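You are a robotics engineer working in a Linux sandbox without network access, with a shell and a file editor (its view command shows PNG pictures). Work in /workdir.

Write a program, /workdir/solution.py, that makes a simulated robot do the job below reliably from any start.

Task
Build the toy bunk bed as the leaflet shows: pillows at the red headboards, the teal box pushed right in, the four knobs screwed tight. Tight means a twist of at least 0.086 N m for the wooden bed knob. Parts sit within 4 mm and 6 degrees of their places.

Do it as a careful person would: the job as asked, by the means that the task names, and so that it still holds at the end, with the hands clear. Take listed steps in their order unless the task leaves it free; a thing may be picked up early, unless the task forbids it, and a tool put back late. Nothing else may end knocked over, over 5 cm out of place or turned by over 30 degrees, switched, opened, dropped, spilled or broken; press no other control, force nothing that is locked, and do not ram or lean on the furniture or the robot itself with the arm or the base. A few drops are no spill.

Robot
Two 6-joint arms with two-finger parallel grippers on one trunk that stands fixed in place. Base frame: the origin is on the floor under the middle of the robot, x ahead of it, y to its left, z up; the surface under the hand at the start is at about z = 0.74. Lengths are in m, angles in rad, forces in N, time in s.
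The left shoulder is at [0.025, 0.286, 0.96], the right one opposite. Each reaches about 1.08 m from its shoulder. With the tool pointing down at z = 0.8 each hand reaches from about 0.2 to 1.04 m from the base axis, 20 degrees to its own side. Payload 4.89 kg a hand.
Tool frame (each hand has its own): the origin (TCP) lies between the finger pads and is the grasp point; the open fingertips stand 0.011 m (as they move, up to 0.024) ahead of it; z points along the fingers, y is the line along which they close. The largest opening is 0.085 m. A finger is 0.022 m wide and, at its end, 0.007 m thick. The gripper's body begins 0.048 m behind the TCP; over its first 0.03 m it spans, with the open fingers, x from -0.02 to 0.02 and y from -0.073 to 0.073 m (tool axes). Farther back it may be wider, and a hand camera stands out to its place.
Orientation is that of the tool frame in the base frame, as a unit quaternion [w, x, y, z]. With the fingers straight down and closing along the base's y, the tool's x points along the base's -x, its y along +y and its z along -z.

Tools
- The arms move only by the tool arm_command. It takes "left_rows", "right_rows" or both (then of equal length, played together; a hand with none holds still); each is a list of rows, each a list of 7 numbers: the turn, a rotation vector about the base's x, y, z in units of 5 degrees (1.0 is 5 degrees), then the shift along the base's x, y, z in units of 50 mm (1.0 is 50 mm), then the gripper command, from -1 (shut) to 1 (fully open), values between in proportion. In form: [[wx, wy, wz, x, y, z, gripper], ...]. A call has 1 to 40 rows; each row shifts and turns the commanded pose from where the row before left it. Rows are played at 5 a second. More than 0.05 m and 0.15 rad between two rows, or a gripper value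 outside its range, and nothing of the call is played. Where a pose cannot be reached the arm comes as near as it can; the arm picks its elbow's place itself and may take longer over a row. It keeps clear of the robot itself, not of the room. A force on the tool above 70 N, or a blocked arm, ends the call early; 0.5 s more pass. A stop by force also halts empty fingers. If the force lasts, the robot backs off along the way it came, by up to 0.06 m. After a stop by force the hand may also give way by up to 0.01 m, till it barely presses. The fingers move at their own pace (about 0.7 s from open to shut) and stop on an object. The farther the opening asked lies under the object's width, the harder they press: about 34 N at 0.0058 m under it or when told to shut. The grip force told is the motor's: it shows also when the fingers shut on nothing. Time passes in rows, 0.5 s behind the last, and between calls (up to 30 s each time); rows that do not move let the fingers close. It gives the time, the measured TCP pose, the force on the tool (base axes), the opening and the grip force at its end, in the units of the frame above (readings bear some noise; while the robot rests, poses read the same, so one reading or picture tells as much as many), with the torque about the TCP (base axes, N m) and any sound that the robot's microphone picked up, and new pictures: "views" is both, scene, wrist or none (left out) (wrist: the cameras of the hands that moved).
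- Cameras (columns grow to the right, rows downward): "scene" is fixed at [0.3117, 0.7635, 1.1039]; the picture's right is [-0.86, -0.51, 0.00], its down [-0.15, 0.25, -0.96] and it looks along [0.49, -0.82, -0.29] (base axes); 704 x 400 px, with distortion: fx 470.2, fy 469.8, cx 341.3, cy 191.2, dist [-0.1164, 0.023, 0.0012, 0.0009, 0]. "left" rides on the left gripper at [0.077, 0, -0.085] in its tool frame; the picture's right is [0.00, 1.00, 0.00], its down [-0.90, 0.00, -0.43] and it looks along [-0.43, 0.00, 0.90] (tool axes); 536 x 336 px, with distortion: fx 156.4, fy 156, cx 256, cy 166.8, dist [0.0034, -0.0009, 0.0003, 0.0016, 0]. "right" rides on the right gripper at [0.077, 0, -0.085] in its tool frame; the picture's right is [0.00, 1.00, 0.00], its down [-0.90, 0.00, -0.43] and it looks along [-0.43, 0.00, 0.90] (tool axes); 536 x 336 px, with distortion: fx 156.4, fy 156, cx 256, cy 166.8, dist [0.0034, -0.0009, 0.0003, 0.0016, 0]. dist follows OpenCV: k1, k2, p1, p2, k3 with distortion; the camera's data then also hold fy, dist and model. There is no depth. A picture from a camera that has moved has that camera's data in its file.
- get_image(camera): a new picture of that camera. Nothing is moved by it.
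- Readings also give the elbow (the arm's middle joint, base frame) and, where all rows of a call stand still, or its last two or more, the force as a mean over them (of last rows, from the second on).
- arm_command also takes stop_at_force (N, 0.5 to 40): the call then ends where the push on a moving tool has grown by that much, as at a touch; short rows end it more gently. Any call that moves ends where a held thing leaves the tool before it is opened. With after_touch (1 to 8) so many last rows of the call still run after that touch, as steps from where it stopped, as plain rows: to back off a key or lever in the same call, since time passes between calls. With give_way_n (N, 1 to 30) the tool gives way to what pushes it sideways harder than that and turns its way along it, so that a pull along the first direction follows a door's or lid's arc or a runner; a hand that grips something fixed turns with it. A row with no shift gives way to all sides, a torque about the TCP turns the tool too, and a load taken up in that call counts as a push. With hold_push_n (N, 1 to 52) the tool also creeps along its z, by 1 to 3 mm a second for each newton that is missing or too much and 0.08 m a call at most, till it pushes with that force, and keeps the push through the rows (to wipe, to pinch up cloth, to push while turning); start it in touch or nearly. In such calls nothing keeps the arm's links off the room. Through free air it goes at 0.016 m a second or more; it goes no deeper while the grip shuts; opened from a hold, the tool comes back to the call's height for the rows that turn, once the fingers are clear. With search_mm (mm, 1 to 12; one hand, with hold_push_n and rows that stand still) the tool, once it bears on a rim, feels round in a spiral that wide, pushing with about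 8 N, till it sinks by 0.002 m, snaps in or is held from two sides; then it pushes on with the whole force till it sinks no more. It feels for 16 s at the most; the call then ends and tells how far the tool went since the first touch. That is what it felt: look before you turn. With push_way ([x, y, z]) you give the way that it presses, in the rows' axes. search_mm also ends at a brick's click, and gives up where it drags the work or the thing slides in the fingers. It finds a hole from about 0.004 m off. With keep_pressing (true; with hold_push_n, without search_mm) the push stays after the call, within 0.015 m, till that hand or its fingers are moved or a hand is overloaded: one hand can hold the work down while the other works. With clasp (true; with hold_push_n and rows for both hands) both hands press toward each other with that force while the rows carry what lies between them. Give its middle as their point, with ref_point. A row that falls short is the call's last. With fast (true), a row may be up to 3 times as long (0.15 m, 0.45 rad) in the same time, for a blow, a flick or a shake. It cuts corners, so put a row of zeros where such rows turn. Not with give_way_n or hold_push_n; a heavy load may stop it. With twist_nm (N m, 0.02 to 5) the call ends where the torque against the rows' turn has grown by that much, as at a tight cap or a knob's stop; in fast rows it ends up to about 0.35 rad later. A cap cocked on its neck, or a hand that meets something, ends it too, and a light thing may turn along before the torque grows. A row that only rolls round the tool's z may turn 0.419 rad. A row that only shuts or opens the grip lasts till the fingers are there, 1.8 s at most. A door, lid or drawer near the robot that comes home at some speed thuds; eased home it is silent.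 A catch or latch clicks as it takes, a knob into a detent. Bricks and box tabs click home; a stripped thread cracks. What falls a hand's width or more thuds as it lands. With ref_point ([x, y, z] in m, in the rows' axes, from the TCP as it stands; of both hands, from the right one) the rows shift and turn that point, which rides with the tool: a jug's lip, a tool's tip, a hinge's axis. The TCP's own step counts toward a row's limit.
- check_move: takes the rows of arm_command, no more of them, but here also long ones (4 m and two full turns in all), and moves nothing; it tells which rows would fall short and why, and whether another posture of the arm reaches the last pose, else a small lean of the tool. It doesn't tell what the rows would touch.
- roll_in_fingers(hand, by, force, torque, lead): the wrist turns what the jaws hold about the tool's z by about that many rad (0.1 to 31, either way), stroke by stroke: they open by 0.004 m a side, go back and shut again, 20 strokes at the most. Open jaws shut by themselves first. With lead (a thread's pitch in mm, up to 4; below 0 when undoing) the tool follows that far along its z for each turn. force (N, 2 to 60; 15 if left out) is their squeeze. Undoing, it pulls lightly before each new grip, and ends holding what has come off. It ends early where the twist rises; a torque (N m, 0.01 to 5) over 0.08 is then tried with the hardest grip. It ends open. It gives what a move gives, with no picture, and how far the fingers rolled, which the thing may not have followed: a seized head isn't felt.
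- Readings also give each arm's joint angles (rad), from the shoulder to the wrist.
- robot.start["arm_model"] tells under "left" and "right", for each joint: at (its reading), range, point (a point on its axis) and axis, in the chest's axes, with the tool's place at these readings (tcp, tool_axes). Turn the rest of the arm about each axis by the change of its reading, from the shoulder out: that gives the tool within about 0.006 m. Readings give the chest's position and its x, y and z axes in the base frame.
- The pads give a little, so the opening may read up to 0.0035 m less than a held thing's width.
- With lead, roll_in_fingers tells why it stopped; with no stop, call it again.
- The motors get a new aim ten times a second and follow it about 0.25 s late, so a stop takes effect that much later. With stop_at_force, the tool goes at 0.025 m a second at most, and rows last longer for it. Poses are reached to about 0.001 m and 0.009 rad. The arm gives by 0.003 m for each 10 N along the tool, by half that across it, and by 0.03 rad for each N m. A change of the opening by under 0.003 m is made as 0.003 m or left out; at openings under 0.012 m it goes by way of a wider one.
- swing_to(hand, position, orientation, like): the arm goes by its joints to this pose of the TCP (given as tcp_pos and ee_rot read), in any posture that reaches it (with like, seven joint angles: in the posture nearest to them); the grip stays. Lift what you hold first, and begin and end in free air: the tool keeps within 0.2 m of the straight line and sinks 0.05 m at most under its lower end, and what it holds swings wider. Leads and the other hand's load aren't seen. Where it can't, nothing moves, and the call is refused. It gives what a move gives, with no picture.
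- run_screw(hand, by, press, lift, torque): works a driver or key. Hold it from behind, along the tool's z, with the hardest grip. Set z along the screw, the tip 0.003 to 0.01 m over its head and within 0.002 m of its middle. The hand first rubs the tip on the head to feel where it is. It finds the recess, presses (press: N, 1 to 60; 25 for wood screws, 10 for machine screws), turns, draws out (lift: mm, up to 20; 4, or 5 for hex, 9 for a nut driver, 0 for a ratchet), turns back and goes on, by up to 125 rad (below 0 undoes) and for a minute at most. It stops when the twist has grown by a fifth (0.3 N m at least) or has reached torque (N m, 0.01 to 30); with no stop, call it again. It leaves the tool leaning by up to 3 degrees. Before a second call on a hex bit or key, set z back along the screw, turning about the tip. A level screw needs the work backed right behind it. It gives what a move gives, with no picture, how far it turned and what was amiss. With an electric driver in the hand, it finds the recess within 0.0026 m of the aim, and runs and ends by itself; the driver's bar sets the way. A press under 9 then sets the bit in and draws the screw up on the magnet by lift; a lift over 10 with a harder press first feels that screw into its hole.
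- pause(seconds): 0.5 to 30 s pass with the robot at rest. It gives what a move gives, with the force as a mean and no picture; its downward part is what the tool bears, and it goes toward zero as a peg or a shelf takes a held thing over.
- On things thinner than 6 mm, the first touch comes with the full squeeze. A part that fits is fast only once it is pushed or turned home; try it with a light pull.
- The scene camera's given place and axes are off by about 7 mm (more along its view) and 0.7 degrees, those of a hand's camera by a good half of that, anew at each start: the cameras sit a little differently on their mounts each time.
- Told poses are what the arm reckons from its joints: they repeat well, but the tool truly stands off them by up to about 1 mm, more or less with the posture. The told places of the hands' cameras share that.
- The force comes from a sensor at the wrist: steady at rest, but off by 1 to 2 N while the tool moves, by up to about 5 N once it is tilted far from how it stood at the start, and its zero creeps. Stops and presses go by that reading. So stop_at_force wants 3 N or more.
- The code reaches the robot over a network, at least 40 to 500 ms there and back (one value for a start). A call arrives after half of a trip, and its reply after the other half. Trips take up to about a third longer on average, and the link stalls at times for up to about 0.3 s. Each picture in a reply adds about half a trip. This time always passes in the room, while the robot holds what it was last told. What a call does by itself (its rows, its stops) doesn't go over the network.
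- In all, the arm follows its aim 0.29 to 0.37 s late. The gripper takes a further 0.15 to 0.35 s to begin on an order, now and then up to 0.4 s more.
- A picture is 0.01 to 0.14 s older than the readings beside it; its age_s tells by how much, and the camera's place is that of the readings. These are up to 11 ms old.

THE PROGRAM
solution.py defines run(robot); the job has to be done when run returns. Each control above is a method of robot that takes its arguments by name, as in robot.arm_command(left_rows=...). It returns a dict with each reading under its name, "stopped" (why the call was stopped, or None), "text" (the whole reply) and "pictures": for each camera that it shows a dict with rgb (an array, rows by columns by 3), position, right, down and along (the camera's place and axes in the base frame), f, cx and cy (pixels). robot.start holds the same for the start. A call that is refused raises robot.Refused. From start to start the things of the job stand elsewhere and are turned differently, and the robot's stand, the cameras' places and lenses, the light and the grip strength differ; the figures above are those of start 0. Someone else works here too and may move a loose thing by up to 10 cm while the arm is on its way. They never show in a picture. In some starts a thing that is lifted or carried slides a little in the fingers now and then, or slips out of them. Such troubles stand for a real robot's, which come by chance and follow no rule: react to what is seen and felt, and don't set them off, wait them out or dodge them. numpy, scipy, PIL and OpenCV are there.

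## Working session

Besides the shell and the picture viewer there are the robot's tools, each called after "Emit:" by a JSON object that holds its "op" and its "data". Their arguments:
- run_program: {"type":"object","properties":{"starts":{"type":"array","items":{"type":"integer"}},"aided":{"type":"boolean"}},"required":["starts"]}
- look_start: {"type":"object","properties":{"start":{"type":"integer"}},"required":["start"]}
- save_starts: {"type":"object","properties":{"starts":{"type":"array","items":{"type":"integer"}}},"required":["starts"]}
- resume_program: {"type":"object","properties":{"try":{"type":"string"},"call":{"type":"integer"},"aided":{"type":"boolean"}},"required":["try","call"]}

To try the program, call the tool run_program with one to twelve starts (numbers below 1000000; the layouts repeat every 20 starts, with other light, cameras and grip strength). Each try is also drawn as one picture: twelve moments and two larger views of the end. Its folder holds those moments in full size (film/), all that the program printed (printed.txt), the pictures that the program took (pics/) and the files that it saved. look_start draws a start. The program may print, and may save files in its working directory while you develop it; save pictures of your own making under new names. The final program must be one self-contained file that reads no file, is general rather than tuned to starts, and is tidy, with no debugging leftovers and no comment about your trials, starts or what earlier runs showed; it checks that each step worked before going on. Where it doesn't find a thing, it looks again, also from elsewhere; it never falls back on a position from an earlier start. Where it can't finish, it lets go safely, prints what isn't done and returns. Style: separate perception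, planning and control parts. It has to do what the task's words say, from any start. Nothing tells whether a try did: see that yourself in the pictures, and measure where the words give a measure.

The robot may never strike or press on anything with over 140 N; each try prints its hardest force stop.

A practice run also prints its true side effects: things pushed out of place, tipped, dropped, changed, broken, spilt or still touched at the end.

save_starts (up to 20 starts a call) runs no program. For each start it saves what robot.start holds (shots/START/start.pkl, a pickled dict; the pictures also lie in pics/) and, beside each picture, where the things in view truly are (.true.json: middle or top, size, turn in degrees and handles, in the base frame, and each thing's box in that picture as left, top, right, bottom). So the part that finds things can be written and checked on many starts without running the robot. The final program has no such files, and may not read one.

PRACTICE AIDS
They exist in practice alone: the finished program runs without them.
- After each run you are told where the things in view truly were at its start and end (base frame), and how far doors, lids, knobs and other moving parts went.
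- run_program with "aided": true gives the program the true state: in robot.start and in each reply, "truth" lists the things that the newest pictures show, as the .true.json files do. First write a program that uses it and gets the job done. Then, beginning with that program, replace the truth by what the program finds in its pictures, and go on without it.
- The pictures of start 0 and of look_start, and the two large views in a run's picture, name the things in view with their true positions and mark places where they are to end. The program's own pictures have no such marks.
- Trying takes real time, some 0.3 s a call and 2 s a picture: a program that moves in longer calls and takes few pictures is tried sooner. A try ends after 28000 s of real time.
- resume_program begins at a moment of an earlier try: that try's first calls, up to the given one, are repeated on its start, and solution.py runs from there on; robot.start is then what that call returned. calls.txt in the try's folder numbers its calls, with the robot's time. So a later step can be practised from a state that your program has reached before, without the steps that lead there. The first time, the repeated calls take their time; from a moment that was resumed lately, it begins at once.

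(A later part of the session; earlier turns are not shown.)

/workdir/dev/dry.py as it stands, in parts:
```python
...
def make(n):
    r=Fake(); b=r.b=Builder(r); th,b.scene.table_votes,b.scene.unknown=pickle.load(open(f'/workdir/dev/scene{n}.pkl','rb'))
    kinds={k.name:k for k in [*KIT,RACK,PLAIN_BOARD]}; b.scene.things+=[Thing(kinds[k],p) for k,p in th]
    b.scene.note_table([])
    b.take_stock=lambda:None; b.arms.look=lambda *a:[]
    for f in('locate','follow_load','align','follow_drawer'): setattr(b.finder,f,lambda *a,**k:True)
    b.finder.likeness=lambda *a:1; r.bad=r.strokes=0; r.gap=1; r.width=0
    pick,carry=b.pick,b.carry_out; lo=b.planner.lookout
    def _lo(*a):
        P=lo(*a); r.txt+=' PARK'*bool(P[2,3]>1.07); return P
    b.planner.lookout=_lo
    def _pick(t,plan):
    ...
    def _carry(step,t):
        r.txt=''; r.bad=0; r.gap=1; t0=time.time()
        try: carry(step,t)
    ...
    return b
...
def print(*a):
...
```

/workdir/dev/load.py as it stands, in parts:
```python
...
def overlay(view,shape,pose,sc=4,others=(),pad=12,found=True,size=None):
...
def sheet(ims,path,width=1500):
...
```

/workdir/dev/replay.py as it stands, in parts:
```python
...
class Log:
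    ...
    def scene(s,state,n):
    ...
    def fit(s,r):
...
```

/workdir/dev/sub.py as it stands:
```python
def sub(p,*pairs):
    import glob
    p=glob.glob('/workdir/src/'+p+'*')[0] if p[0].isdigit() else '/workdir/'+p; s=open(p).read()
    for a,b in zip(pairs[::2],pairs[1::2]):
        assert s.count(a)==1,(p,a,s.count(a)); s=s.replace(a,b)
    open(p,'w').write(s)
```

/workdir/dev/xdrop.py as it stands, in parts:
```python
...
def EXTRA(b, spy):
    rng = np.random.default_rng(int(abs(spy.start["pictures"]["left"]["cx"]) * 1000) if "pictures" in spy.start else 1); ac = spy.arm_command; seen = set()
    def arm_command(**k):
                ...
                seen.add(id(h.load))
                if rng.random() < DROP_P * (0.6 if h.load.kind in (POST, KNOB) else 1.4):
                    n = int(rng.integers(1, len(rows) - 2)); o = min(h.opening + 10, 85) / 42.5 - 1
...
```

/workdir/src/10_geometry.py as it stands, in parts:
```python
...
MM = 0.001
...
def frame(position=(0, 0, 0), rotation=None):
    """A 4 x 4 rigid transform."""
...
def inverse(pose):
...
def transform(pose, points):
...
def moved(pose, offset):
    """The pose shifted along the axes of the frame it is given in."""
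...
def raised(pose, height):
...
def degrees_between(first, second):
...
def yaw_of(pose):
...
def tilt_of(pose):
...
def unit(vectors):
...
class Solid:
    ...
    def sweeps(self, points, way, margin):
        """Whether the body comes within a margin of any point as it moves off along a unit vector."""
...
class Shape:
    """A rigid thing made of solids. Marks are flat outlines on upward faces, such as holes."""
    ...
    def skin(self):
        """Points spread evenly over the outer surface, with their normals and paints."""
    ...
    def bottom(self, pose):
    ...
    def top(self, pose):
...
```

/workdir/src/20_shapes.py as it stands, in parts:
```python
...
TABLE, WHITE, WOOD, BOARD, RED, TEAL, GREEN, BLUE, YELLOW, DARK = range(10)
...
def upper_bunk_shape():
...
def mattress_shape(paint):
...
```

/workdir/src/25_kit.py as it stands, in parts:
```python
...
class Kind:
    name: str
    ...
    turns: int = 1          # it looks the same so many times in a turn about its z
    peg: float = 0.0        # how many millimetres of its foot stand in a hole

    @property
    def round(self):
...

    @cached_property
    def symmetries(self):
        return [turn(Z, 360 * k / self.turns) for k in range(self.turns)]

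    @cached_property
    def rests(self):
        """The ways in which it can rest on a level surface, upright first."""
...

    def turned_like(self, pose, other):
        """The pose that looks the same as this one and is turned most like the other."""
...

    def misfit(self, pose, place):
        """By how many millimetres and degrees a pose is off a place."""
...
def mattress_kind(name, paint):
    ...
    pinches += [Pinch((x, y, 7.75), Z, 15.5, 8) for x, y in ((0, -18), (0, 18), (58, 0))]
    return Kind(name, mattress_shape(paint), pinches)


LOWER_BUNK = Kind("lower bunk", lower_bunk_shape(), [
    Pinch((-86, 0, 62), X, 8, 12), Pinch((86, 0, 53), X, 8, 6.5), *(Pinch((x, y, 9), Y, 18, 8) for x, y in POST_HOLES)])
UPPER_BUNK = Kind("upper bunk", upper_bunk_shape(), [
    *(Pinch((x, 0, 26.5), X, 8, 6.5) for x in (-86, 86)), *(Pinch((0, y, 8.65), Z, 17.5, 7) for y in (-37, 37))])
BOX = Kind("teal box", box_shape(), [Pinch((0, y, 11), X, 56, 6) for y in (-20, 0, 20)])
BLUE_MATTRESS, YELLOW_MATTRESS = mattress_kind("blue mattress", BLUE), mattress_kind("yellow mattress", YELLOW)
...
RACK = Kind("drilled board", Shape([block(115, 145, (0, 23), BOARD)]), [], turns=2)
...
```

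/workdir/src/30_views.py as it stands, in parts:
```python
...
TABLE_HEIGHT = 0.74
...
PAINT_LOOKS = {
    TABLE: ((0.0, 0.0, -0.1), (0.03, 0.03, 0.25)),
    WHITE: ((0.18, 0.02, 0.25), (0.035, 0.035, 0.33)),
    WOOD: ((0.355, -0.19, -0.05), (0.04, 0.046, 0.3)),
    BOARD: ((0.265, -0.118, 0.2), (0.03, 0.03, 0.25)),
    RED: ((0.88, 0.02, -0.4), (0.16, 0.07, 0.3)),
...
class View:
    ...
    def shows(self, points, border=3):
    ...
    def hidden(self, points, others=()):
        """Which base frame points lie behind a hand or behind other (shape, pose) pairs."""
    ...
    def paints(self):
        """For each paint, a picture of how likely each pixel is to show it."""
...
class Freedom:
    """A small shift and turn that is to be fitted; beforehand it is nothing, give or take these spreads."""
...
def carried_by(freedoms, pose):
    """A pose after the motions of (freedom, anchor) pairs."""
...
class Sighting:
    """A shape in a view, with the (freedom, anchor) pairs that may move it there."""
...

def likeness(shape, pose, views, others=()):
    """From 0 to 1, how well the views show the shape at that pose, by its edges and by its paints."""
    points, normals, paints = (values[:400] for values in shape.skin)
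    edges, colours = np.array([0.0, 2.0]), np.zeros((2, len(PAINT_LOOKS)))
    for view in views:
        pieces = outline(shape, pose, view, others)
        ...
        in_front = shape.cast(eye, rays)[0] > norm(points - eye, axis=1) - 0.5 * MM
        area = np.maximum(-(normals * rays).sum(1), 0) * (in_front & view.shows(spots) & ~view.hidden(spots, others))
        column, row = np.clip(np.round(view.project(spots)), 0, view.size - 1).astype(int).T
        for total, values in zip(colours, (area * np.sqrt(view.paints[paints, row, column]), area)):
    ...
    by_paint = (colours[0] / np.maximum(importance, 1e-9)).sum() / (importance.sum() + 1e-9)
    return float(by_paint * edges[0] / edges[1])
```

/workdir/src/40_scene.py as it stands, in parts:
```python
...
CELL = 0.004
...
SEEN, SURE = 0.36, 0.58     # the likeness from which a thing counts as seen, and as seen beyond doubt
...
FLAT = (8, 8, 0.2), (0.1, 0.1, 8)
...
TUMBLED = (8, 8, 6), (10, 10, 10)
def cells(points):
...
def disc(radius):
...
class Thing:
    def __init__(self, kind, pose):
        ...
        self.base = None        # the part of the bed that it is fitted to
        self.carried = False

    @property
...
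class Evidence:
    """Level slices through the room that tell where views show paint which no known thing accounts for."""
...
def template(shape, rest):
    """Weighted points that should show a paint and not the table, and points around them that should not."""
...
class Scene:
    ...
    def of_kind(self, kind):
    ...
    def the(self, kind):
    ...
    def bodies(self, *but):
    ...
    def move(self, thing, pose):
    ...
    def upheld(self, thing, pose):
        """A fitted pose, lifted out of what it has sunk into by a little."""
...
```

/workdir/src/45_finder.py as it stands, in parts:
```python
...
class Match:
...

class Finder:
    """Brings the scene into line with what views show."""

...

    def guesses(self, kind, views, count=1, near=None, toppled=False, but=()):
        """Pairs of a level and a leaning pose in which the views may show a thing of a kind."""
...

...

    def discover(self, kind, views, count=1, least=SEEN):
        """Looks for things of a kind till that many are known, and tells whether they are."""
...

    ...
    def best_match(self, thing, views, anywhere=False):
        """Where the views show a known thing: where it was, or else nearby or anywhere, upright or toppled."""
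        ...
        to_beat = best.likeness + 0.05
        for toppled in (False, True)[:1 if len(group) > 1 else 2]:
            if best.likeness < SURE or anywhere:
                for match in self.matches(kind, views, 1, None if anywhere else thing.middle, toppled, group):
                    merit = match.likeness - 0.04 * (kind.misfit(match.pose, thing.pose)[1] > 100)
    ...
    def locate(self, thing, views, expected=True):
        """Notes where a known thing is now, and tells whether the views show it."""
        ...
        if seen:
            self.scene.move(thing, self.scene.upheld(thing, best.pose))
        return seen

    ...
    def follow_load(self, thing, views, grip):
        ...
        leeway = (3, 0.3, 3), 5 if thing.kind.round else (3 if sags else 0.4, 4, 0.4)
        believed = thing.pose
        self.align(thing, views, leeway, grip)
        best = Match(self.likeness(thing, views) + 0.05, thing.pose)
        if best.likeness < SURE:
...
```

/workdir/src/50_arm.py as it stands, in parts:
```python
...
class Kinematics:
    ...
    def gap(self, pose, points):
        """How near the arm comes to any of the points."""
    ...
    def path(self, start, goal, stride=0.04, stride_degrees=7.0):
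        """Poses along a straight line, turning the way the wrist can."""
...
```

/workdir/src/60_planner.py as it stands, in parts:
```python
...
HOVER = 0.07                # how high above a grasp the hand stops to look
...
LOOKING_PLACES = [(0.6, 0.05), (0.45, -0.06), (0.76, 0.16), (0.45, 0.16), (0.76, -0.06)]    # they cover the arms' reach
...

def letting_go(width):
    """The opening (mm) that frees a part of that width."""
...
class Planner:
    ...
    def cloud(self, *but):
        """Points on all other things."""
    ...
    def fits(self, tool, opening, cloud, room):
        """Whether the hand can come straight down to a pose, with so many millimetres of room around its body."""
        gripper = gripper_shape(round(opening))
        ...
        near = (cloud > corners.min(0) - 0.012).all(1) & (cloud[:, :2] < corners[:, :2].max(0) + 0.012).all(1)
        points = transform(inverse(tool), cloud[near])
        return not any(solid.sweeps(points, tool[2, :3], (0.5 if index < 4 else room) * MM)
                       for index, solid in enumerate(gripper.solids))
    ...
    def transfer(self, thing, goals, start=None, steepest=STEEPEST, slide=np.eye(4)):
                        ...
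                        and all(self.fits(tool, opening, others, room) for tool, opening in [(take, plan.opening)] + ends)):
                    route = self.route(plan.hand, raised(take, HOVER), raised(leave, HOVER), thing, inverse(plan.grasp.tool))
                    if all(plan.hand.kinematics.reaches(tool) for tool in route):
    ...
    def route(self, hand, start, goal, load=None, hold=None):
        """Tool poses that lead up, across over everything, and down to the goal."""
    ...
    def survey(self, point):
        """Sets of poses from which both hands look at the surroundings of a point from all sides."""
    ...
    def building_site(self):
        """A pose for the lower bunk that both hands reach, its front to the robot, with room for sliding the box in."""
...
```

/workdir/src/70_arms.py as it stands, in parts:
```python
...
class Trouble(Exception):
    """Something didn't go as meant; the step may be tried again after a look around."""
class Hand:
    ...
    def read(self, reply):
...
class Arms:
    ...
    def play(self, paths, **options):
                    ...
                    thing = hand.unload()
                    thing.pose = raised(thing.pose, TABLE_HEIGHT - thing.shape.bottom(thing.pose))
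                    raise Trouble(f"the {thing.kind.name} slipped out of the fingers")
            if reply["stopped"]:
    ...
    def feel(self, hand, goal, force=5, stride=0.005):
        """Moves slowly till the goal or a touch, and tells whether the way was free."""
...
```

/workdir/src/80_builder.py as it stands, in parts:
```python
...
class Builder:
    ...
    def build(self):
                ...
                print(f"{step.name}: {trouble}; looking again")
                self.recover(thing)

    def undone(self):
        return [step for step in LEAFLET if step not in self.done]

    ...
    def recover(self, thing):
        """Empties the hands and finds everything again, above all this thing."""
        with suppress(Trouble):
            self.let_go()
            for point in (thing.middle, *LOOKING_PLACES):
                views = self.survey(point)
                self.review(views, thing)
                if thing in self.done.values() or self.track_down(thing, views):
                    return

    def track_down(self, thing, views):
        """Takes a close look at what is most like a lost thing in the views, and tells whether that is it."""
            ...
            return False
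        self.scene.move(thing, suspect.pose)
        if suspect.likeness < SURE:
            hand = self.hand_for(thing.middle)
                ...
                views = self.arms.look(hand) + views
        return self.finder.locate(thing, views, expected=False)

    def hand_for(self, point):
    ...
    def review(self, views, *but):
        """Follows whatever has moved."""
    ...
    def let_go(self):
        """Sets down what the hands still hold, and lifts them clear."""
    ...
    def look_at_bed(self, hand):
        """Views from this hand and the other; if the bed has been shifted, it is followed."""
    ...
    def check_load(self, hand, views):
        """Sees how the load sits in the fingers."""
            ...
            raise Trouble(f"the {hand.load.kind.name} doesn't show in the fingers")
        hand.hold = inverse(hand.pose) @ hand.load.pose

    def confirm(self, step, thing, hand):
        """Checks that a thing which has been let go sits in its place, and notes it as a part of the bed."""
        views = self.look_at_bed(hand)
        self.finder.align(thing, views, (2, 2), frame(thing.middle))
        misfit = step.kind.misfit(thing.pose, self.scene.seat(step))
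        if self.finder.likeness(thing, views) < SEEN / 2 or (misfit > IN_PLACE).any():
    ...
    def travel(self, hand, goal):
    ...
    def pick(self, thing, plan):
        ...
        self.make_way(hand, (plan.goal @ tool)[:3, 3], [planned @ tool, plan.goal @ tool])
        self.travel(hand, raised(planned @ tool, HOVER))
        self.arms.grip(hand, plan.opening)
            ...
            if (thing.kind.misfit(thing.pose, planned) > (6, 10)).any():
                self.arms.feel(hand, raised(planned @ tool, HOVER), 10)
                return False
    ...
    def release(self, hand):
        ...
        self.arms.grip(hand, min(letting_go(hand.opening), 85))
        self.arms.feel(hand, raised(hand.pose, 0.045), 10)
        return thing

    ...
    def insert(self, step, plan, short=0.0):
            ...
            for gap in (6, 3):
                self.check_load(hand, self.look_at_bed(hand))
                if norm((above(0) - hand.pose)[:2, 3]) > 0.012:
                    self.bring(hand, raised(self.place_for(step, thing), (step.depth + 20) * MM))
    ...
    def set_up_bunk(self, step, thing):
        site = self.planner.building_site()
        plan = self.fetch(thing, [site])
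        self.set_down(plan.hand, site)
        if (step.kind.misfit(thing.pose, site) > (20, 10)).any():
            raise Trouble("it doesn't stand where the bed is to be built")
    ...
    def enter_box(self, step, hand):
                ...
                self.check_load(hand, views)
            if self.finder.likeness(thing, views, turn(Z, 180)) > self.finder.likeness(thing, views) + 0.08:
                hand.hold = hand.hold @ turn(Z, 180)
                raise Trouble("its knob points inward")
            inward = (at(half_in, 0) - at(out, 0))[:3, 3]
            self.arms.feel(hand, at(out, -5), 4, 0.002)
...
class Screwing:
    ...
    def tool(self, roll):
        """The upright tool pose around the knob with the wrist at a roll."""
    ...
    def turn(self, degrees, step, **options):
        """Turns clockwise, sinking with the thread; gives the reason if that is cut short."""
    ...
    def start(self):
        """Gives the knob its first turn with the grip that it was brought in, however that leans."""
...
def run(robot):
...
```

```bash
cd /workdir && for s in 60 64; do grep -v ' > ' runs/023_start$s/log.txt | grep -A200 "DROP upper" | grep -E "upper|TROUBLE" | head -8 | cut -c1-160; done;  for s in 47 65 68; do echo; grep -v ' > ' runs/023_start$s/log.txt | grep -A300 "DROP upper" | grep -E "upper|TROUBLE|strayed.*True" | head -14 | cut -c1-160; done; python3 - <<'EOF'
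import cv2,glob,numpy as np
ims=[cv2.imread(f'/workdir/runs/023_start{s}/film.png')[200:600] for s in (47,65,68)]
cv2.imwrite('/workdir/v/a.png',np.vstack([m[:200] for m in ims]+[ims[1][200:]]))
EOF
```

```text
[249 532s] DROP upper bunk 15 20
[252 539s] TROUBLE the upper bunk slipped out of the fingers
[269 566s] suspect upper bunk like 0.86 tilt 177 [696.9 102.4 761.9] err [-0.1 0.4 0.9] yaw -179.6 truetilt 177 14.6s
[269 566s] locate upper bunk True like 0.73 moved [0.3 0.1] tilt 177.0 err [-0.1 0.4 1.2] yaw -179.6 truetilt 177 0.1s
[269 566s] STEP upper bunk
[278 618s] locate upper bunk True like 0.87 moved [3. 0.4] tilt 177.0 err [0.4 -0.5 1.] yaw -179.6 truetilt 177 0.1s
[286 638s] locate upper bunk True like 0.86 moved [3.4 0.3] tilt 177.0 err [0.1 0. 1.] yaw -179.9 truetilt 177 0.1s
[294 660s] locate upper bunk True like 0.82 moved [2.4 0.2] tilt 177.0 err [-0.2 0.3 1.] yaw -179.9 truetilt 177 0.1s
[254 492s] DROP upper bunk 11 16
[257 498s] TROUBLE the upper bunk slipped out of the fingers
[274 521s] suspect upper bunk like 0.85 tilt 176 [632.6 128. 761.3] err [0.6 -1. -0.7] yaw 0.1 truetilt 176 14.1s
[274 521s] locate upper bunk True like 0.59 moved [2. 0.] tilt 176.0 err [0.6 -1. 1.3] yaw 0.1 truetilt 176 0.1s
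[274 521s] STEP upper bunk
[283 570s] locate upper bunk True like 0.72 moved [5.2 14.5] tilt 177.0 err [-0.1 -0.5 1.1] yaw -0.3 truetilt 177 5.8s
[291 594s] locate upper bunk True like 0.65 moved [3.2 0.8] tilt 176.7 err [0.4 -0.3 1.4] yaw 0.1 truetilt 177 0.1s
[299 613s] locate upper bunk True like 0.82 moved [15.7 3.6] tilt 180.0 err [0.1 0.3 0.5] yaw -0.5 truetilt 180 4.4s

[244 478s] DROP upper bunk 12 17
[247 484s] TROUBLE the upper bunk slipped out of the fingers
[264 506s] suspect upper bunk like 0.21 tilt 58 [1126.9 253.9 780.] err [601.9 249.9 -80.] yaw 3.0 truetilt 32 12.7s
[264 506s] locate upper bunk False like 0.18 moved [0. 0.] tilt 58.3 err [601.9 249.9 -80.] yaw 3.0 truetilt 32 5.3s
[278 556s] suspect upper bunk like 0.74 tilt 32 [524.8 4.3 859.5] err [-0.2 0.3 -0.5] yaw -0.3 truetilt 32 13.3s
[278 556s] locate upper bunk True like 0.75 moved [0. 0.] tilt 32.3 err [-0.2 0.3 -0.5] yaw -0.3 truetilt 32 0.2s
[278 556s] STEP upper bunk
[287 607s] locate upper bunk True like 0.52 moved [49.3 31.9] tilt 45.6 err [9.2 -1.7 -33.4] yaw 2.9 truetilt 33 5.8s
[295 627s] locate upper bunk True like 0.57 moved [43.6 126.4] tilt 98.5 err [45.3 -9.3 -75.7] yaw -11.3 truetilt 32 5.8s
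[295 627s] PICK upper bunk right at [24.7 4.6 7.8 51.6] to [24.4 -0. -0. 20.6] tool [0. -54.4 8.6] open 31.5
[300 647s] locate upper bunk True like 0.68 moved [70.6 78.7] tilt 38.1 err [-11.5 2.8 -35.5] yaw -0.0 truetilt 32 1.0s
[311 669s] locate upper bunk False like 0.18 moved [0. 0.] tilt 38.1 err [26.5 4.8 -35.5] yaw -1.0 truetilt 32 5.5s
[311 669s] TROUBLE the upper bunk didn't follow the finger
[328 696s] suspect upper bunk like 0.41 tilt 5 [525.8 13.2 820.] err [1.8 6.2 -39.] yaw -0.3 truetilt 32 13.5s

[292 554s] DROP upper bunk 11 15
[295 560s] TROUBLE the upper bunk slipped out of the fingers
[312 582s] suspect upper bunk like 0.17 tilt 0 [692.7 114.5 756.7] err [1.7 -15.5 -156.3] yaw -1.5 truetilt 0 13.8s
[314 624s] STEP upper bunk
[314 624s] TROUBLE no hand can get at the upper bunk as it lies
[330 651s] strayed post True like 0.52 moved [159.4 37.3] tilt 0.3 err [-0.5 0.2 -0.5] yaw -3.1 truetilt 0 5.5s
[330 651s] suspect upper bunk like 0.25 tilt 90 [1160.2 -274.3 835.] err [549.2 -426.3 -62.] yaw 84.2 truetilt 20 13.9s
[330 651s] locate upper bunk False like 0.13 moved [0. 0.] tilt 90.0 err [549.2 -426.3 -62.] yaw 84.2 truetilt 20 6.3s
[344 701s] strayed post True like 0.53 moved [138.8 40.5] tilt 0.4 err [-0.4 -1. 0.7] yaw 0.1 truetilt 0 5.5s
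[344 701s] suspect upper bunk like 0.32 tilt 86 [1160. 314.9 830.9] err [549. 162.9 -66.1] yaw -145.5 truetilt 20 14.3s
[344 701s] locate upper bunk False like 0.24 moved [0. 0.] tilt 86.4 err [549. 162.9 -66.1] yaw -145.5 truetilt 20 5.7s
[358 752s] suspect upper bunk like 0.26 tilt 0 [1112.7 333.6 756.5] err [501.7 181.6 -140.5] yaw -157.6 truetilt 20 13.2s
[358 752s] locate upper bunk False like 0.21 moved [0. 0.] tilt 0.0 err [501.7 181.6 -140.5] yaw -157.6 truetilt 20 4.7s
[372 803s] suspect upper bunk like 0.36 tilt 90 [814.8 147.8 783.] err [203.8 -4.2 -114.] yaw 96.3 truetilt 20 12.1s

[246 640s] DROP upper bunk 13 18
[249 648s] TROUBLE the upper bunk slipped out of the fingers
[266 678s] suspect upper bunk like 0.16 tilt 0 [640. -12.7 756.9] err [-16. -20.7 -108.1] yaw 6.1 truetilt 36 14.7s
[273 731s] locate upper bunk False like 0.05 moved [0. 0.] tilt 0.3 err [-4. -25.7 -108.1] yaw 7.1 truetilt 36 13.1s
[287 773s] suspect upper bunk like 0.22 tilt 0 [1141.3 -411.3 756.5] err [497.3 -424.3 -108.5] yaw 5.2 truetilt 36 13.8s
[287 773s] locate upper bunk False like 0.15 moved [0. 0.] tilt 0.0 err [497.3 -424.3 -108.5] yaw 5.2 truetilt 36 5.9s
[301 832s] suspect upper bunk like 0.30 tilt 94 [829.8 117.1 834.5] err [185.8 104.1 -30.5] yaw -92.8 truetilt 36 14.1s
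[308 888s] locate upper bunk False like 0.12 moved [0. 0.] tilt 93.7 err [185.8 104.1 -30.5] yaw -92.8 truetilt 36 9.3s
[322 927s] suspect upper bunk like 0.35 tilt 88 [786. -79.5 839.6] err [142. -92.5 -25.4] yaw 21.0 truetilt 36 14.0s
[329 978s] locate upper bunk False like 0.16 moved [0. 0.] tilt 88.3 err [142. -92.5 -25.4] yaw 21.0 truetilt 36 11.8s
[343 1019s] suspect upper bunk like 0.31 tilt 90 [788.1 -79.6 839.6] err [144.1 -92.6 -25.4] yaw 9.1 truetilt 36 12.7s
[350 1071s] locate upper bunk True like 0.37 moved [70. 94.7] tilt 96.7 err [151.7 -48.4 -79.2] yaw -175.0 truetilt 36 11.9s
[350 1071s] STEP upper bunk
[359 1108s] locate upper bunk False like 0.08 moved [0. 0.] tilt 96.7 err [113. -38. -79.2] yaw -175.0 truetilt 36 4.4s
```

View /workdir/v/a.png

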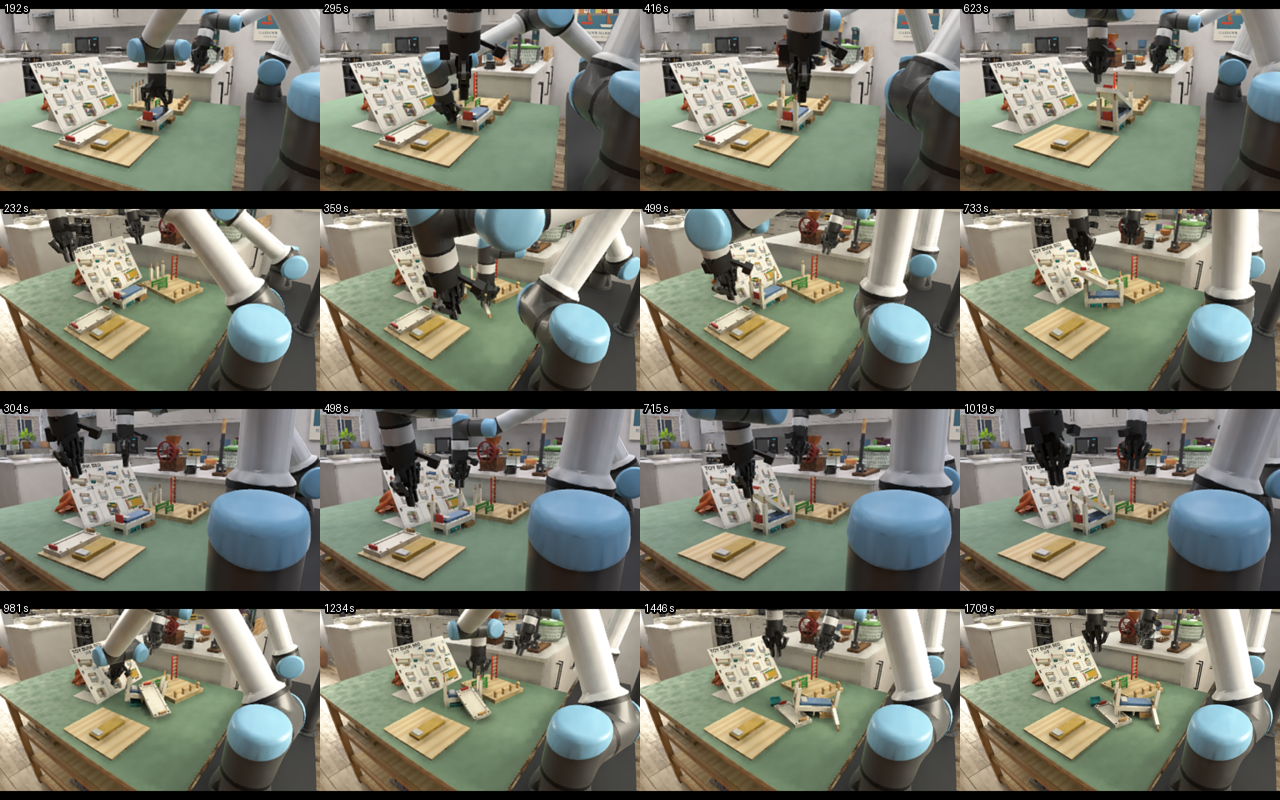

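```bash
cd /workdir && export OMP_NUM_THREADS=1 && cat > /tmp/e.py <<'EOF'
exec(open('/workdir/dev/sub.py').read())
sub('25','''    peg: float = 0.0        # how many millimetres of its foot stand in a hole
''','''    peg: float = 0.0        # how many millimetres of its foot stand in a hole
    telltale: int = None    # the paint of the piece that tells one end from the other
''','''    def turned_like(self''','''    @cached_property
    def pieces(self):
        """The shapes of the telltale piece and of the rest."""
        return [Shape(s for s in self.shape.solids if (s.paint == self.telltale) is own) for own in (True, False)]

    def turned_like(self''',
'return Kind(name, mattress_shape(paint), pinches)','return Kind(name, mattress_shape(paint), pinches, telltale=WHITE)',
'''UPPER_BUNK = Kind("upper bunk", upper_bunk_shape(), [
''','''UPPER_BUNK = Kind("upper bunk", upper_bunk_shape(), telltale=RED, pinches=[
''','for y in (-20, 0, 20)])','for y in (-20, 0, 20)], telltale=WOOD)')
sub('30','''    edges, colours = np.array([0.0, 2.0]), np.zeros((2, len(PAINT_LOOKS)))
''','''    edges, colours, exposure = np.array([0.0, 2.0]), np.zeros((2, len(PAINT_LOOKS))), 0.0
''','''        area = np.maximum(-(normals * rays).sum(1), 0) * (in_front & view.shows(spots) & ~view.hidden(spots, others))
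''','''        facing = np.maximum(-(normals * rays).sum(1), 0) * in_front
        area = facing * (view.shows(spots) & ~view.hidden(spots, others))
        exposure += area.sum() / (facing.sum() + 1e-9)
''','''    return float(by_paint * edges[0] / edges[1])''','''    return float(by_paint * edges[0] / edges[1] * min(1, exposure / due))''',
'''def likeness(shape, pose, views, others=()):
    """From 0 to 1, how well the views show the shape at that pose, by its edges and by its paints."""''',
'''def likeness(shape, pose, views, others=(), due=0.01):
    """From 0 to 1, how well the views show the shape at that pose, by its edges and by its paints.

    It counts for less if the shares of the shape that the views leave open add up to less than is due.
    """''')
sub('40','        self.carried = False\n','        self.carried = self.lost = False\n')
s=open('/workdir/src/45_finder.py').read()
a,b=s.index('    def guesses('),s.index('    def discover(')
s=s[:a]+'''    def search_area(self, views, near):
        """The part of the table that lies near a point, or else near any of the views."""
        area = np.zeros_like(self.scene.table)
        for centre, radius in [(view.pose[:3, 3], 0.36) for view in views] if near is None else [(near, 0.15)]:
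            cv2.circle(area, cells(centre).astype(int), round(radius / CELL), 1, -1)
        return cv2.dilate(self.scene.table, disc(0.02)) & (area if self.stock_known else 1)

    def shelves(self, kind, area, toppled, perched, but):
        """Heights over the table (mm) at which a thing may rest, each with its region."""
        heights = np.round((self.scene.heights(*but) - TABLE_HEIGHT) / MM)
        levels = [level for level, size in zip(*np.unique(heights[area > 0], return_counts=True))
                  if size * CELL ** 2 > 0.002 and ((toppled or level >= kind.peg) if kind.pinches else level == 0)]
        shelves = [(level, heights == level, 0.008) for level in levels]
        if perched:
            shelves += [(level, heights > level - 10, kind.shape.radius) for level in range(8, 190, 18)]
        shelves = [(level, cv2.dilate(region.astype(np.uint8), disc(margin)) & area) for level, region, margin in shelves]
        return [(level, region) for level, region in shelves if region.any()]

    def guesses(self, kind, views, count=1, near=None, toppled=False, but=()):
        """Pairs of a level and a leaning pose in which the views may show a thing of a kind."""
        evidence = Evidence(views, [thing for thing in self.scene.things if thing not in but])
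        may_lean = self.stock_known and len(views) > 2
        step = np.clip((0.7 if may_lean else 0.4) / kind.shape.radius, 2, 30)
        if toppled:
            ways = [(rest, np.arange(0, 360, step)) for rest in kind.rests[0 if kind.peg else 1:]]
        elif kind.peg:
            yaws = yaw_of(self.scene.the(RACK).pose) + np.arange(0, 360 / kind.turns, 90)
            ways = [(raised(kind.rests[0], -kind.peg * MM), yaws)]
        else:
            ways = [(kind.rests[0], np.arange(0, 360 / kind.turns, step))]
        shelves, guesses = self.shelves(kind, self.search_area(views, near), toppled, may_lean, but), []
        for rest, yaws in ways:
            pattern = template(kind.shape, rest)
            for level, region in shelves:
                found = evidence.guesses(pattern, yaws, TABLE_HEIGHT + level * MM, region, count + 2)
                guesses += [(score, place, rest, pattern) for score, place in found]
        guesses = sorted(guesses, key=lambda guess: -guess[0])[:2 * count + 2 + 6 * (toppled + may_lean)]
        return [(place @ rest, evidence.leaning(pattern, place) @ rest if may_lean else None)
                for score, place, rest, pattern in guesses if score > max(0.02, 0.3 * guesses[0][0])]

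    def match(self, shape, pose, views, leeway, but=(), anchor=None, due=0.01):
        """Fits a guessed pose to the nearest views, with that leeway about its middle or in an anchor's frame."""
        middle, others = transform(pose, shape.middle), self.scene.bodies(*but)
        views = sorted((view for view in views if view.shows(middle)), key=lambda v: norm(v.pose[:3, 3] - middle))[:4]
        freedoms = [(Freedom(*leeway), frame(middle) if anchor is None else anchor)]
        fit([Sighting(shape, pose, view, others, freedoms) for view in views], (5, 4, 3, 2), (2, 1.5))
        pose = carried_by(freedoms, pose)
        return Match(likeness(shape, pose, views, others, due), pose)

    def matches(self, kind, views, count=1, near=None, toppled=False, but=()):
        """Fitted guesses that don't lie inside known things, the best first."""
        def fitted(pose, leeway):
            match = self.match(kind.shape, pose, views, leeway, but, due=min(0.3 + 0.3 * len(views), 1.2))
            return Match(match.likeness - 0.04 * (leeway is TUMBLED), match.pose)

        found = [fitted(pose, leeway) for poses in self.guesses(kind, views, count, near, toppled, but)
                 for pose, leeway in zip(poses, (FLAT, TUMBLED)) if pose is not None]
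        found = [match for match in found if not self.occupied(kind.shape, match.pose, but)]
        if found and kind.turns == 1:
            found.append(fitted(max(found).pose @ turn(Z, 180), FLAT))
            leaning = fitted(max(found).pose, TUMBLED)
            if tilt_of(leaning.pose) > 2 and self.calibrated and len(views) > 1:
                found.append(leaning)
        return (Match(match.likeness, self.righted(kind, match.pose, views, but))
                for match in sorted(found, reverse=True) if not self.occupied(kind.shape, match.pose, but))

    def righted(self, kind, pose, views, but=()):
        """A pose, turned end for end if that is where the views show the kind's telltale piece."""
        if kind.telltale is None:
            return pose
        piece, rest = kind.pieces
        here, there = (likeness(piece, pose @ turn(Z, angle), views, [(rest, pose), *self.scene.bodies(*but)])
                       for angle in (0, 180))
        return pose @ turn(Z, 180) if there > 2 * here + 0.05 else pose

    def occupied(self, shape, pose, but=()):
        """Whether a shape would lie inside the table or another thing."""
        points = transform(pose, (shape.skin[0] - 2.5 * MM * shape.skin[1])[:300])
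        points = points[points[:, 2] > shape.bottom(pose) + 4 * MM]
        return shape.bottom(pose) < TABLE_HEIGHT - 5 * MM or any(
            (body.gap(transform(inverse(place), points)) < 0).mean() > 0.15 for body, place in self.scene.bodies(*but))

'''+s[b:]
open('/workdir/src/45_finder.py','w').write(s)
sub('45','''            self.scene.move(thing, self.scene.upheld(thing, best.pose))
        return seen''','''            self.scene.move(thing, self.scene.upheld(thing, self.righted(thing.kind, best.pose, views, [thing])))
            thing.lost = False
        return seen''',
'''            if best.likeness < SURE or anywhere:''','''            if best.likeness < (SURE if len(views) < 3 else (SEEN + SURE) / 2) or anywhere:''')
sub('70','''                    thing.pose = raised(thing.pose, TABLE_HEIGHT - thing.shape.bottom(thing.pose))
''','''                    thing.pose, thing.lost = raised(thing.pose, TABLE_HEIGHT - thing.shape.bottom(thing.pose)), True
''')
sub('60','''def letting_go(width):''','''def backed_off(tool, length):
    """A tool pose moved as nearly upward as it can be without moving the way that the fingers close."""
    return moved(tool, length * unit(Z - tool[2, 1] * tool[:3, 1]))


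def letting_go(width):''',
'''        """Whether the hand can come straight down to a pose, with so many millimetres of room around its body."""''',
'''        """Whether the hand can come down to a pose, with so many millimetres of room around its body."""''',
'''        points = transform(inverse(tool), cloud[near])
        return not any(solid.sweeps(points, tool[2, :3], (0.5''','''        points, way = transform(inverse(tool), cloud[near]), (inverse(tool) @ backed_off(tool, 1))[:3, 3]
        return not any(solid.sweeps(points, way, (0.5''',
'self.route(plan.hand, raised(take, HOVER), raised(leave, HOVER)','self.route(plan.hand, backed_off(take, HOVER), raised(leave, HOVER)')
sub('80','self.travel(hand, raised(planned @ tool, HOVER))','self.travel(hand, backed_off(planned @ tool, HOVER))',
'self.arms.feel(hand, raised(planned @ tool, HOVER), 10)','self.arms.feel(hand, backed_off(planned @ tool, HOVER), 10)',
'''        self.arms.feel(hand, raised(hand.pose, 0.045), 10)
        return thing''','''        self.arms.feel(hand, backed_off(hand.pose, 0.045), 10)
        return thing''',
'''        with suppress(Trouble):
            self.let_go()
            for point in (thing.middle, *LOOKING_PLACES):
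                views = self.survey(point)
                self.review(views, thing)
                if thing in self.done.values() or self.track_down(thing, views):
                    return
''','''        for point in (thing.middle, *LOOKING_PLACES, thing.middle):
            with suppress(Trouble):
                self.let_go()
                views = self.survey(point)
                self.finder.locate(self.scene.the(LOWER_BUNK), views)
                found = thing in self.done.values() or self.track_down(thing, views)
                if found or (thing.kind is BOX and not thing.lost):
                    return self.review(views, thing)
        raise Trouble(f"the {thing.kind.name} is nowhere to be seen")
''','''        self.scene.move(thing, suspect.pose)
        if suspect''','''        believed = thing.pose
        self.scene.move(thing, suspect.pose)
        if suspect''','''        return self.finder.locate(thing, views, expected=False)
''','''        if self.finder.locate(thing, views, expected=False):
            return True
        self.scene.move(thing, believed)
        return False
''','''                self.recover(thing)
''','''                self.recover(thing)
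                if len(self.done) == 1:     # the bunk's site may be at fault
                    self.done.clear()
''','''        site = self.planner.building_site()
''','''        site = self.planner.building_site()
        if (step.kind.misfit(thing.pose, site) < (20, 10)).all():
            return
''','''        hand.hold = inverse(hand.pose) @ hand.load.pose
''','''        righted = self.finder.righted(hand.load.kind, hand.load.pose, views, [hand.load])
        hand.hold = inverse(hand.pose) @ righted
        if degrees_between(righted, hand.load.pose) > 90:
            raise Trouble(f"the {hand.load.kind.name} is the wrong way round")
''','''            if self.finder.likeness(thing, views, turn(Z, 180)) > self.finder.likeness(thing, views) + 0.08:
                hand.hold = hand.hold @ turn(Z, 180)
                raise Trouble("its knob points inward")
''','','''                views = self.look_at_bed(hand)
                self.check_load(hand, views)
''','''                self.check_load(hand, self.look_at_bed(hand))
''')
EOF
python3 /tmp/e.py && cat > dev/t6.py <<'EOF'
"""re-run the search for lost things: t6.py 'glob' [max per run]"""
exec(open('/workdir/dev/replay.py').read())
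np.set_printoptions(precision=0)
TN={"lower bunk": "lower toy", "upper bunk": "upper toy", "blue mattress": "blue", "yellow mattress": "yellow", "post": "bed post","long rail": "long", "short rail": "short", "ladder": "ladder", "teal box": "bed box", "knob": "bed knob"}
def cases(pat):
  for d in sorted(glob.glob('/workdir/runs/'+pat)):
    L=Log(os.path.basename(d)); armed=False
    for r in L.R:
        if r[0]=='say' and 'TROUBLE' in r[1] and ('slipped' in r[1] or os.environ.get('ALL')): armed=True
        if r[0]=='fit' and r[2]=='best_match' and armed:
            armed=False
            if os.environ.get('ONLY','') in r[5][r[3]][0] and str(r[1]) in os.environ.get('N',str(r[1])).split(): yield L,r
if __name__=='__main__':
  ims=[]
  for L,r in cases(sys.argv[1]):
    f,t,views,h=L.fit(r); t0=time.time(); m=f.best_match(t,views,anywhere=True); mid=transform(m.pose,t.shape.middle)
    c=[x for v in views for x in v.truth if TN[t.kind.name] in x['name'] and all(norm(o.middle-x['centre'])>0.012 for o in f.scene.of_kind(t.kind) if o is not t)]
    x=min(c,key=lambda x:norm(x['centre']-mid)) if c else dict(centre=mid*0)
    print(L.run[-11:],r[1],t.kind.name,f'like {m.likeness:.2f} tilt {tilt_of(m.pose):.0f}/{x.get("tilt")} at',np.array(x['centre'])*1000,'err',(mid-x['centre'])*1000,f'{time.time()-t0:.0f}s',flush=True)
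    if os.environ.get('PIC'):
        P=m.pose if norm(mid-x['centre'])<0.03 else frame(x['centre'])@frame(-t.shape.middle)
        ims+=[overlay(v,t.shape,P,size=(300,260)) for v in sorted((v for v in views if v.shows(np.array(x['centre']))),key=lambda v:norm(v.pose[:3,3]-x['centre']))[:4]]
  if ims: sheet(ims,'/workdir/v/a.png',1230)
EOF
(python3 dev/t6.py '023_start[47]*' > /tmp/c1.txt 2>&1; python3 dev/t6.py '021*' >> /tmp/c1.txt 2>&1 ) & timeout 570 python3 dev/t6.py '023_start6*'; wait; cat /tmp/c1.txt
```

```text
023_start60 135 post like 0.63 tilt 90/90 at [721.  66. 748.] err [-0. -0. -0.] 14s
023_start60 269 upper bunk like 0.86 tilt 177/177 at [697. 102. 761.] err [-0.  0.  1.] 31s
023_start62 148 post like 0.66 tilt 1/1 at [661.   4. 805.] err [-0. -0.  2.] 14s
023_start62 273 upper bunk like 0.74 tilt 0/0 at [624.  76. 756.] err [ 1. -0.  1.] 32s
023_start62 334 knob like 0.73 tilt 0/0 at [522.  27. 900.] err [ 1. -1.  0.] 8s
023_start62 653 short rail like 0.69 tilt 85/90 at [ 584. -178.  767.] err [ 1. -0. -2.] 11s
023_start64 134 post like 0.60 tilt 90/90 at [638.  35. 748.] err [-0.  1. -0.] 11s
023_start64 274 upper bunk like 0.84 tilt 176/176 at [632. 129. 762.] err [ 0. -1. -0.] 27s
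023_start65 134 post like 0.62 tilt 91/90 at [781. 144. 748.] err [0. 0. 1.] 13s
023_start65 312 upper bunk like 0.73 tilt 0/0 at [691. 130. 913.] err [ 0. -0.  0.] 29s
023_start68 134 post like 0.61 tilt 90/90 at [722.  13. 748.] err [1. 2. 3.] 11s
023_start68 266 upper bunk like 0.44 tilt 90/36 at [656.   8. 865.] err [139.  34. -82.] 24s
023_start47 134 post like 0.61 tilt 90/90 at [621.   8. 748.] err [-0. -1. -0.] 13s
023_start47 264 upper bunk like 0.41 tilt 90/32 at [525.   4. 860.] err [282.  81. -77.] 27s
023_start70 134 post like 0.60 tilt 90/90 at [584.  62. 748.] err [-1.  0. -0.] 14s
023_start70 279 upper bunk like 0.82 tilt 7/7 at [505.  62. 768.] err [-0.  0.  1.] 33s
023_start70 331 knob like 0.52 tilt 0/0 at [ 534. -117.  782.] err [2. 0. 0.] 8s
023_start70 684 short rail like 0.57 tilt 3/None at [0. 0. 0.] err [446.  32. 889.] 13s
```

```bash
cd /workdir && export OMP_NUM_THREADS=1 && cat > /tmp/e.py <<'EOF'
exec(open('/workdir/dev/sub.py').read())
sub('25','''    @cached_property
    def pieces(self):''','''    @cached_property
    def slants(self):
        """The ways in which it can lie on a broad side with one end propped up."""
        lowest, poses = min(map(self.shape.top, self.rests)), []
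        for rest, angle in product(self.rests, (-32, 32)):
            if self.shape.top(rest) < 1.3 * lowest:
                length, width, _ = np.ptp(transform(rest, self.shape.corners), axis=0)
                poses.append(turn(Y if length > width else X, angle) @ rest)
        return [raised(pose, -self.shape.bottom(pose)) for pose in poses]

    @cached_property
    def pieces(self):''')
sub('45','''class Finder:''','''UPRIGHT, TOPPLED, SLANTED = range(3)


class Finder:''',
'def shelves(self, kind, area, toppled, perched, but):','def shelves(self, kind, area, stance, perched, but):',
'((toppled or level >= kind.peg) if kind.pinches else level == 0)]','level >= kind.peg * (stance == UPRIGHT) and (kind.pinches or level == 0)]',
'def guesses(self, kind, views, count=1, near=None, toppled=False, but=()):','def guesses(self, kind, views, count, near, stance, but):',
'''        if toppled:
            ways = [(rest, np.arange(0, 360, step)) for rest in kind.rests[0 if kind.peg else 1:]]
''','''        if stance != UPRIGHT:
            rests = kind.slants if stance == SLANTED else kind.rests[0 if kind.peg else 1:]
            ways = [(rest, np.arange(0, 360, step)) for rest in rests]
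''','self.search_area(views, near), toppled, may_lean','self.search_area(views, near), stance, may_lean',
'6 * (toppled + may_lean)]','6 * (stance != UPRIGHT or may_lean)]',
'near=None, toppled=False, but=()):','near=None, stance=UPRIGHT, but=()):',
'self.guesses(kind, views, count, near, toppled, but)','self.guesses(kind, views, count, near, stance, but)',
'''        for toppled in (False, True)[:1 if len(group) > 1 else 2]:
            if best.likeness < (SURE if len(views) < 3 else (SEEN + SURE) / 2) or anywhere:
''','''        enough = 0.72 if anywhere else SURE if len(views) < 3 else (SEEN + SURE) / 2
        for stance in (UPRIGHT, TOPPLED, SLANTED)[:1 if len(group) > 1 else 2 if len(views) < 3 else 3]:
            if best.likeness < enough:
''','thing.middle, toppled, group)','thing.middle, stance, group)')
EOF
python3 /tmp/e.py; (ONLY=upper python3 dev/t6.py '023_start[47]*' > /tmp/c1.txt 2>&1 ) & ONLY=upper timeout 570 python3 dev/t6.py '023_start6[58]'; wait; cat /tmp/c1.txt; ALL=1 N=330 python3 dev/t6.py '023_start65'; python3 -c "
import pickle
for i in (0,1,2): s=pickle.load(open(f'/workdir/shots/{i}/start.pkl','rb')); print(s['pictures']['left']['cx'],s['pictures']['left']['rgb'].sum())"
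```

```text
023_start65 312 upper bunk like 0.73 tilt 0/0 at [691. 130. 913.] err [ 0. -0.  0.] 9s
023_start68 266 upper bunk like 0.72 tilt 36/36 at [656.   8. 865.] err [ 1. -0.  0.] 43s
023_start47 264 upper bunk like 0.75 tilt 32/32 at [525.   4. 860.] err [-0. -1.  0.] 43s
023_start70 279 upper bunk like 0.82 tilt 7/7 at [505.  62. 768.] err [-0.  0.  1.] 10s
023_start65 330 upper bunk like 0.70 tilt 20/20 at [611. 152. 897.] err [-0. -1.  1.] 46s
256.0 63127424
256.0 57808993
256.0 60631123
```

```bash
cd /workdir && export OMP_NUM_THREADS=1 && sed -i 's/int(abs(spy.start\["pictures"\]\["left"\]\["cx"\]) \* 1000)/int(spy.start["pictures"]["left"]["rgb"].sum())/; s/DROP_P \* (0.6 if h.load.kind in (POST, KNOB) else 1.4)/DROP_P * (0.6 if h.load.kind in (POST, KNOB, UPPER_BUNK) else 1.6)/' dev/xdrop.py && sed -i "s/b.finder.likeness=lambda \*a:1;/b.finder.likeness=lambda *a:1; b.finder.righted=lambda k,p,*a:p;/" dev/dry.py && python3 dev/dry.py 27 | tail -3 && (python3 dev/t2.py 26 27 | tail -12) && python3 dev/build.py dev dev/xdrop.py
```

```text
27 short rail  r[0,0,82]>[0,0,54] t[0,0,57] +14   
27 ladder  r[0,0,-82]>[0,0,60] t[0,0,172] +14   
27 site [490.   0.] rows 2827
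26 21 s first [3. 4.] missing [] cam [(0.6, 0.06), (0.6, 0.08)] [('plain board', 2.9, 0.1), ('blue mattress', 0.2, 2.4)]
27 21 s first [5. 0.] missing [] cam [(0.4, 0.08), (0.7, 0.11)] [('plain board', 2.0, 0.1), ('blue mattress', 0.8, 2.6)]
```

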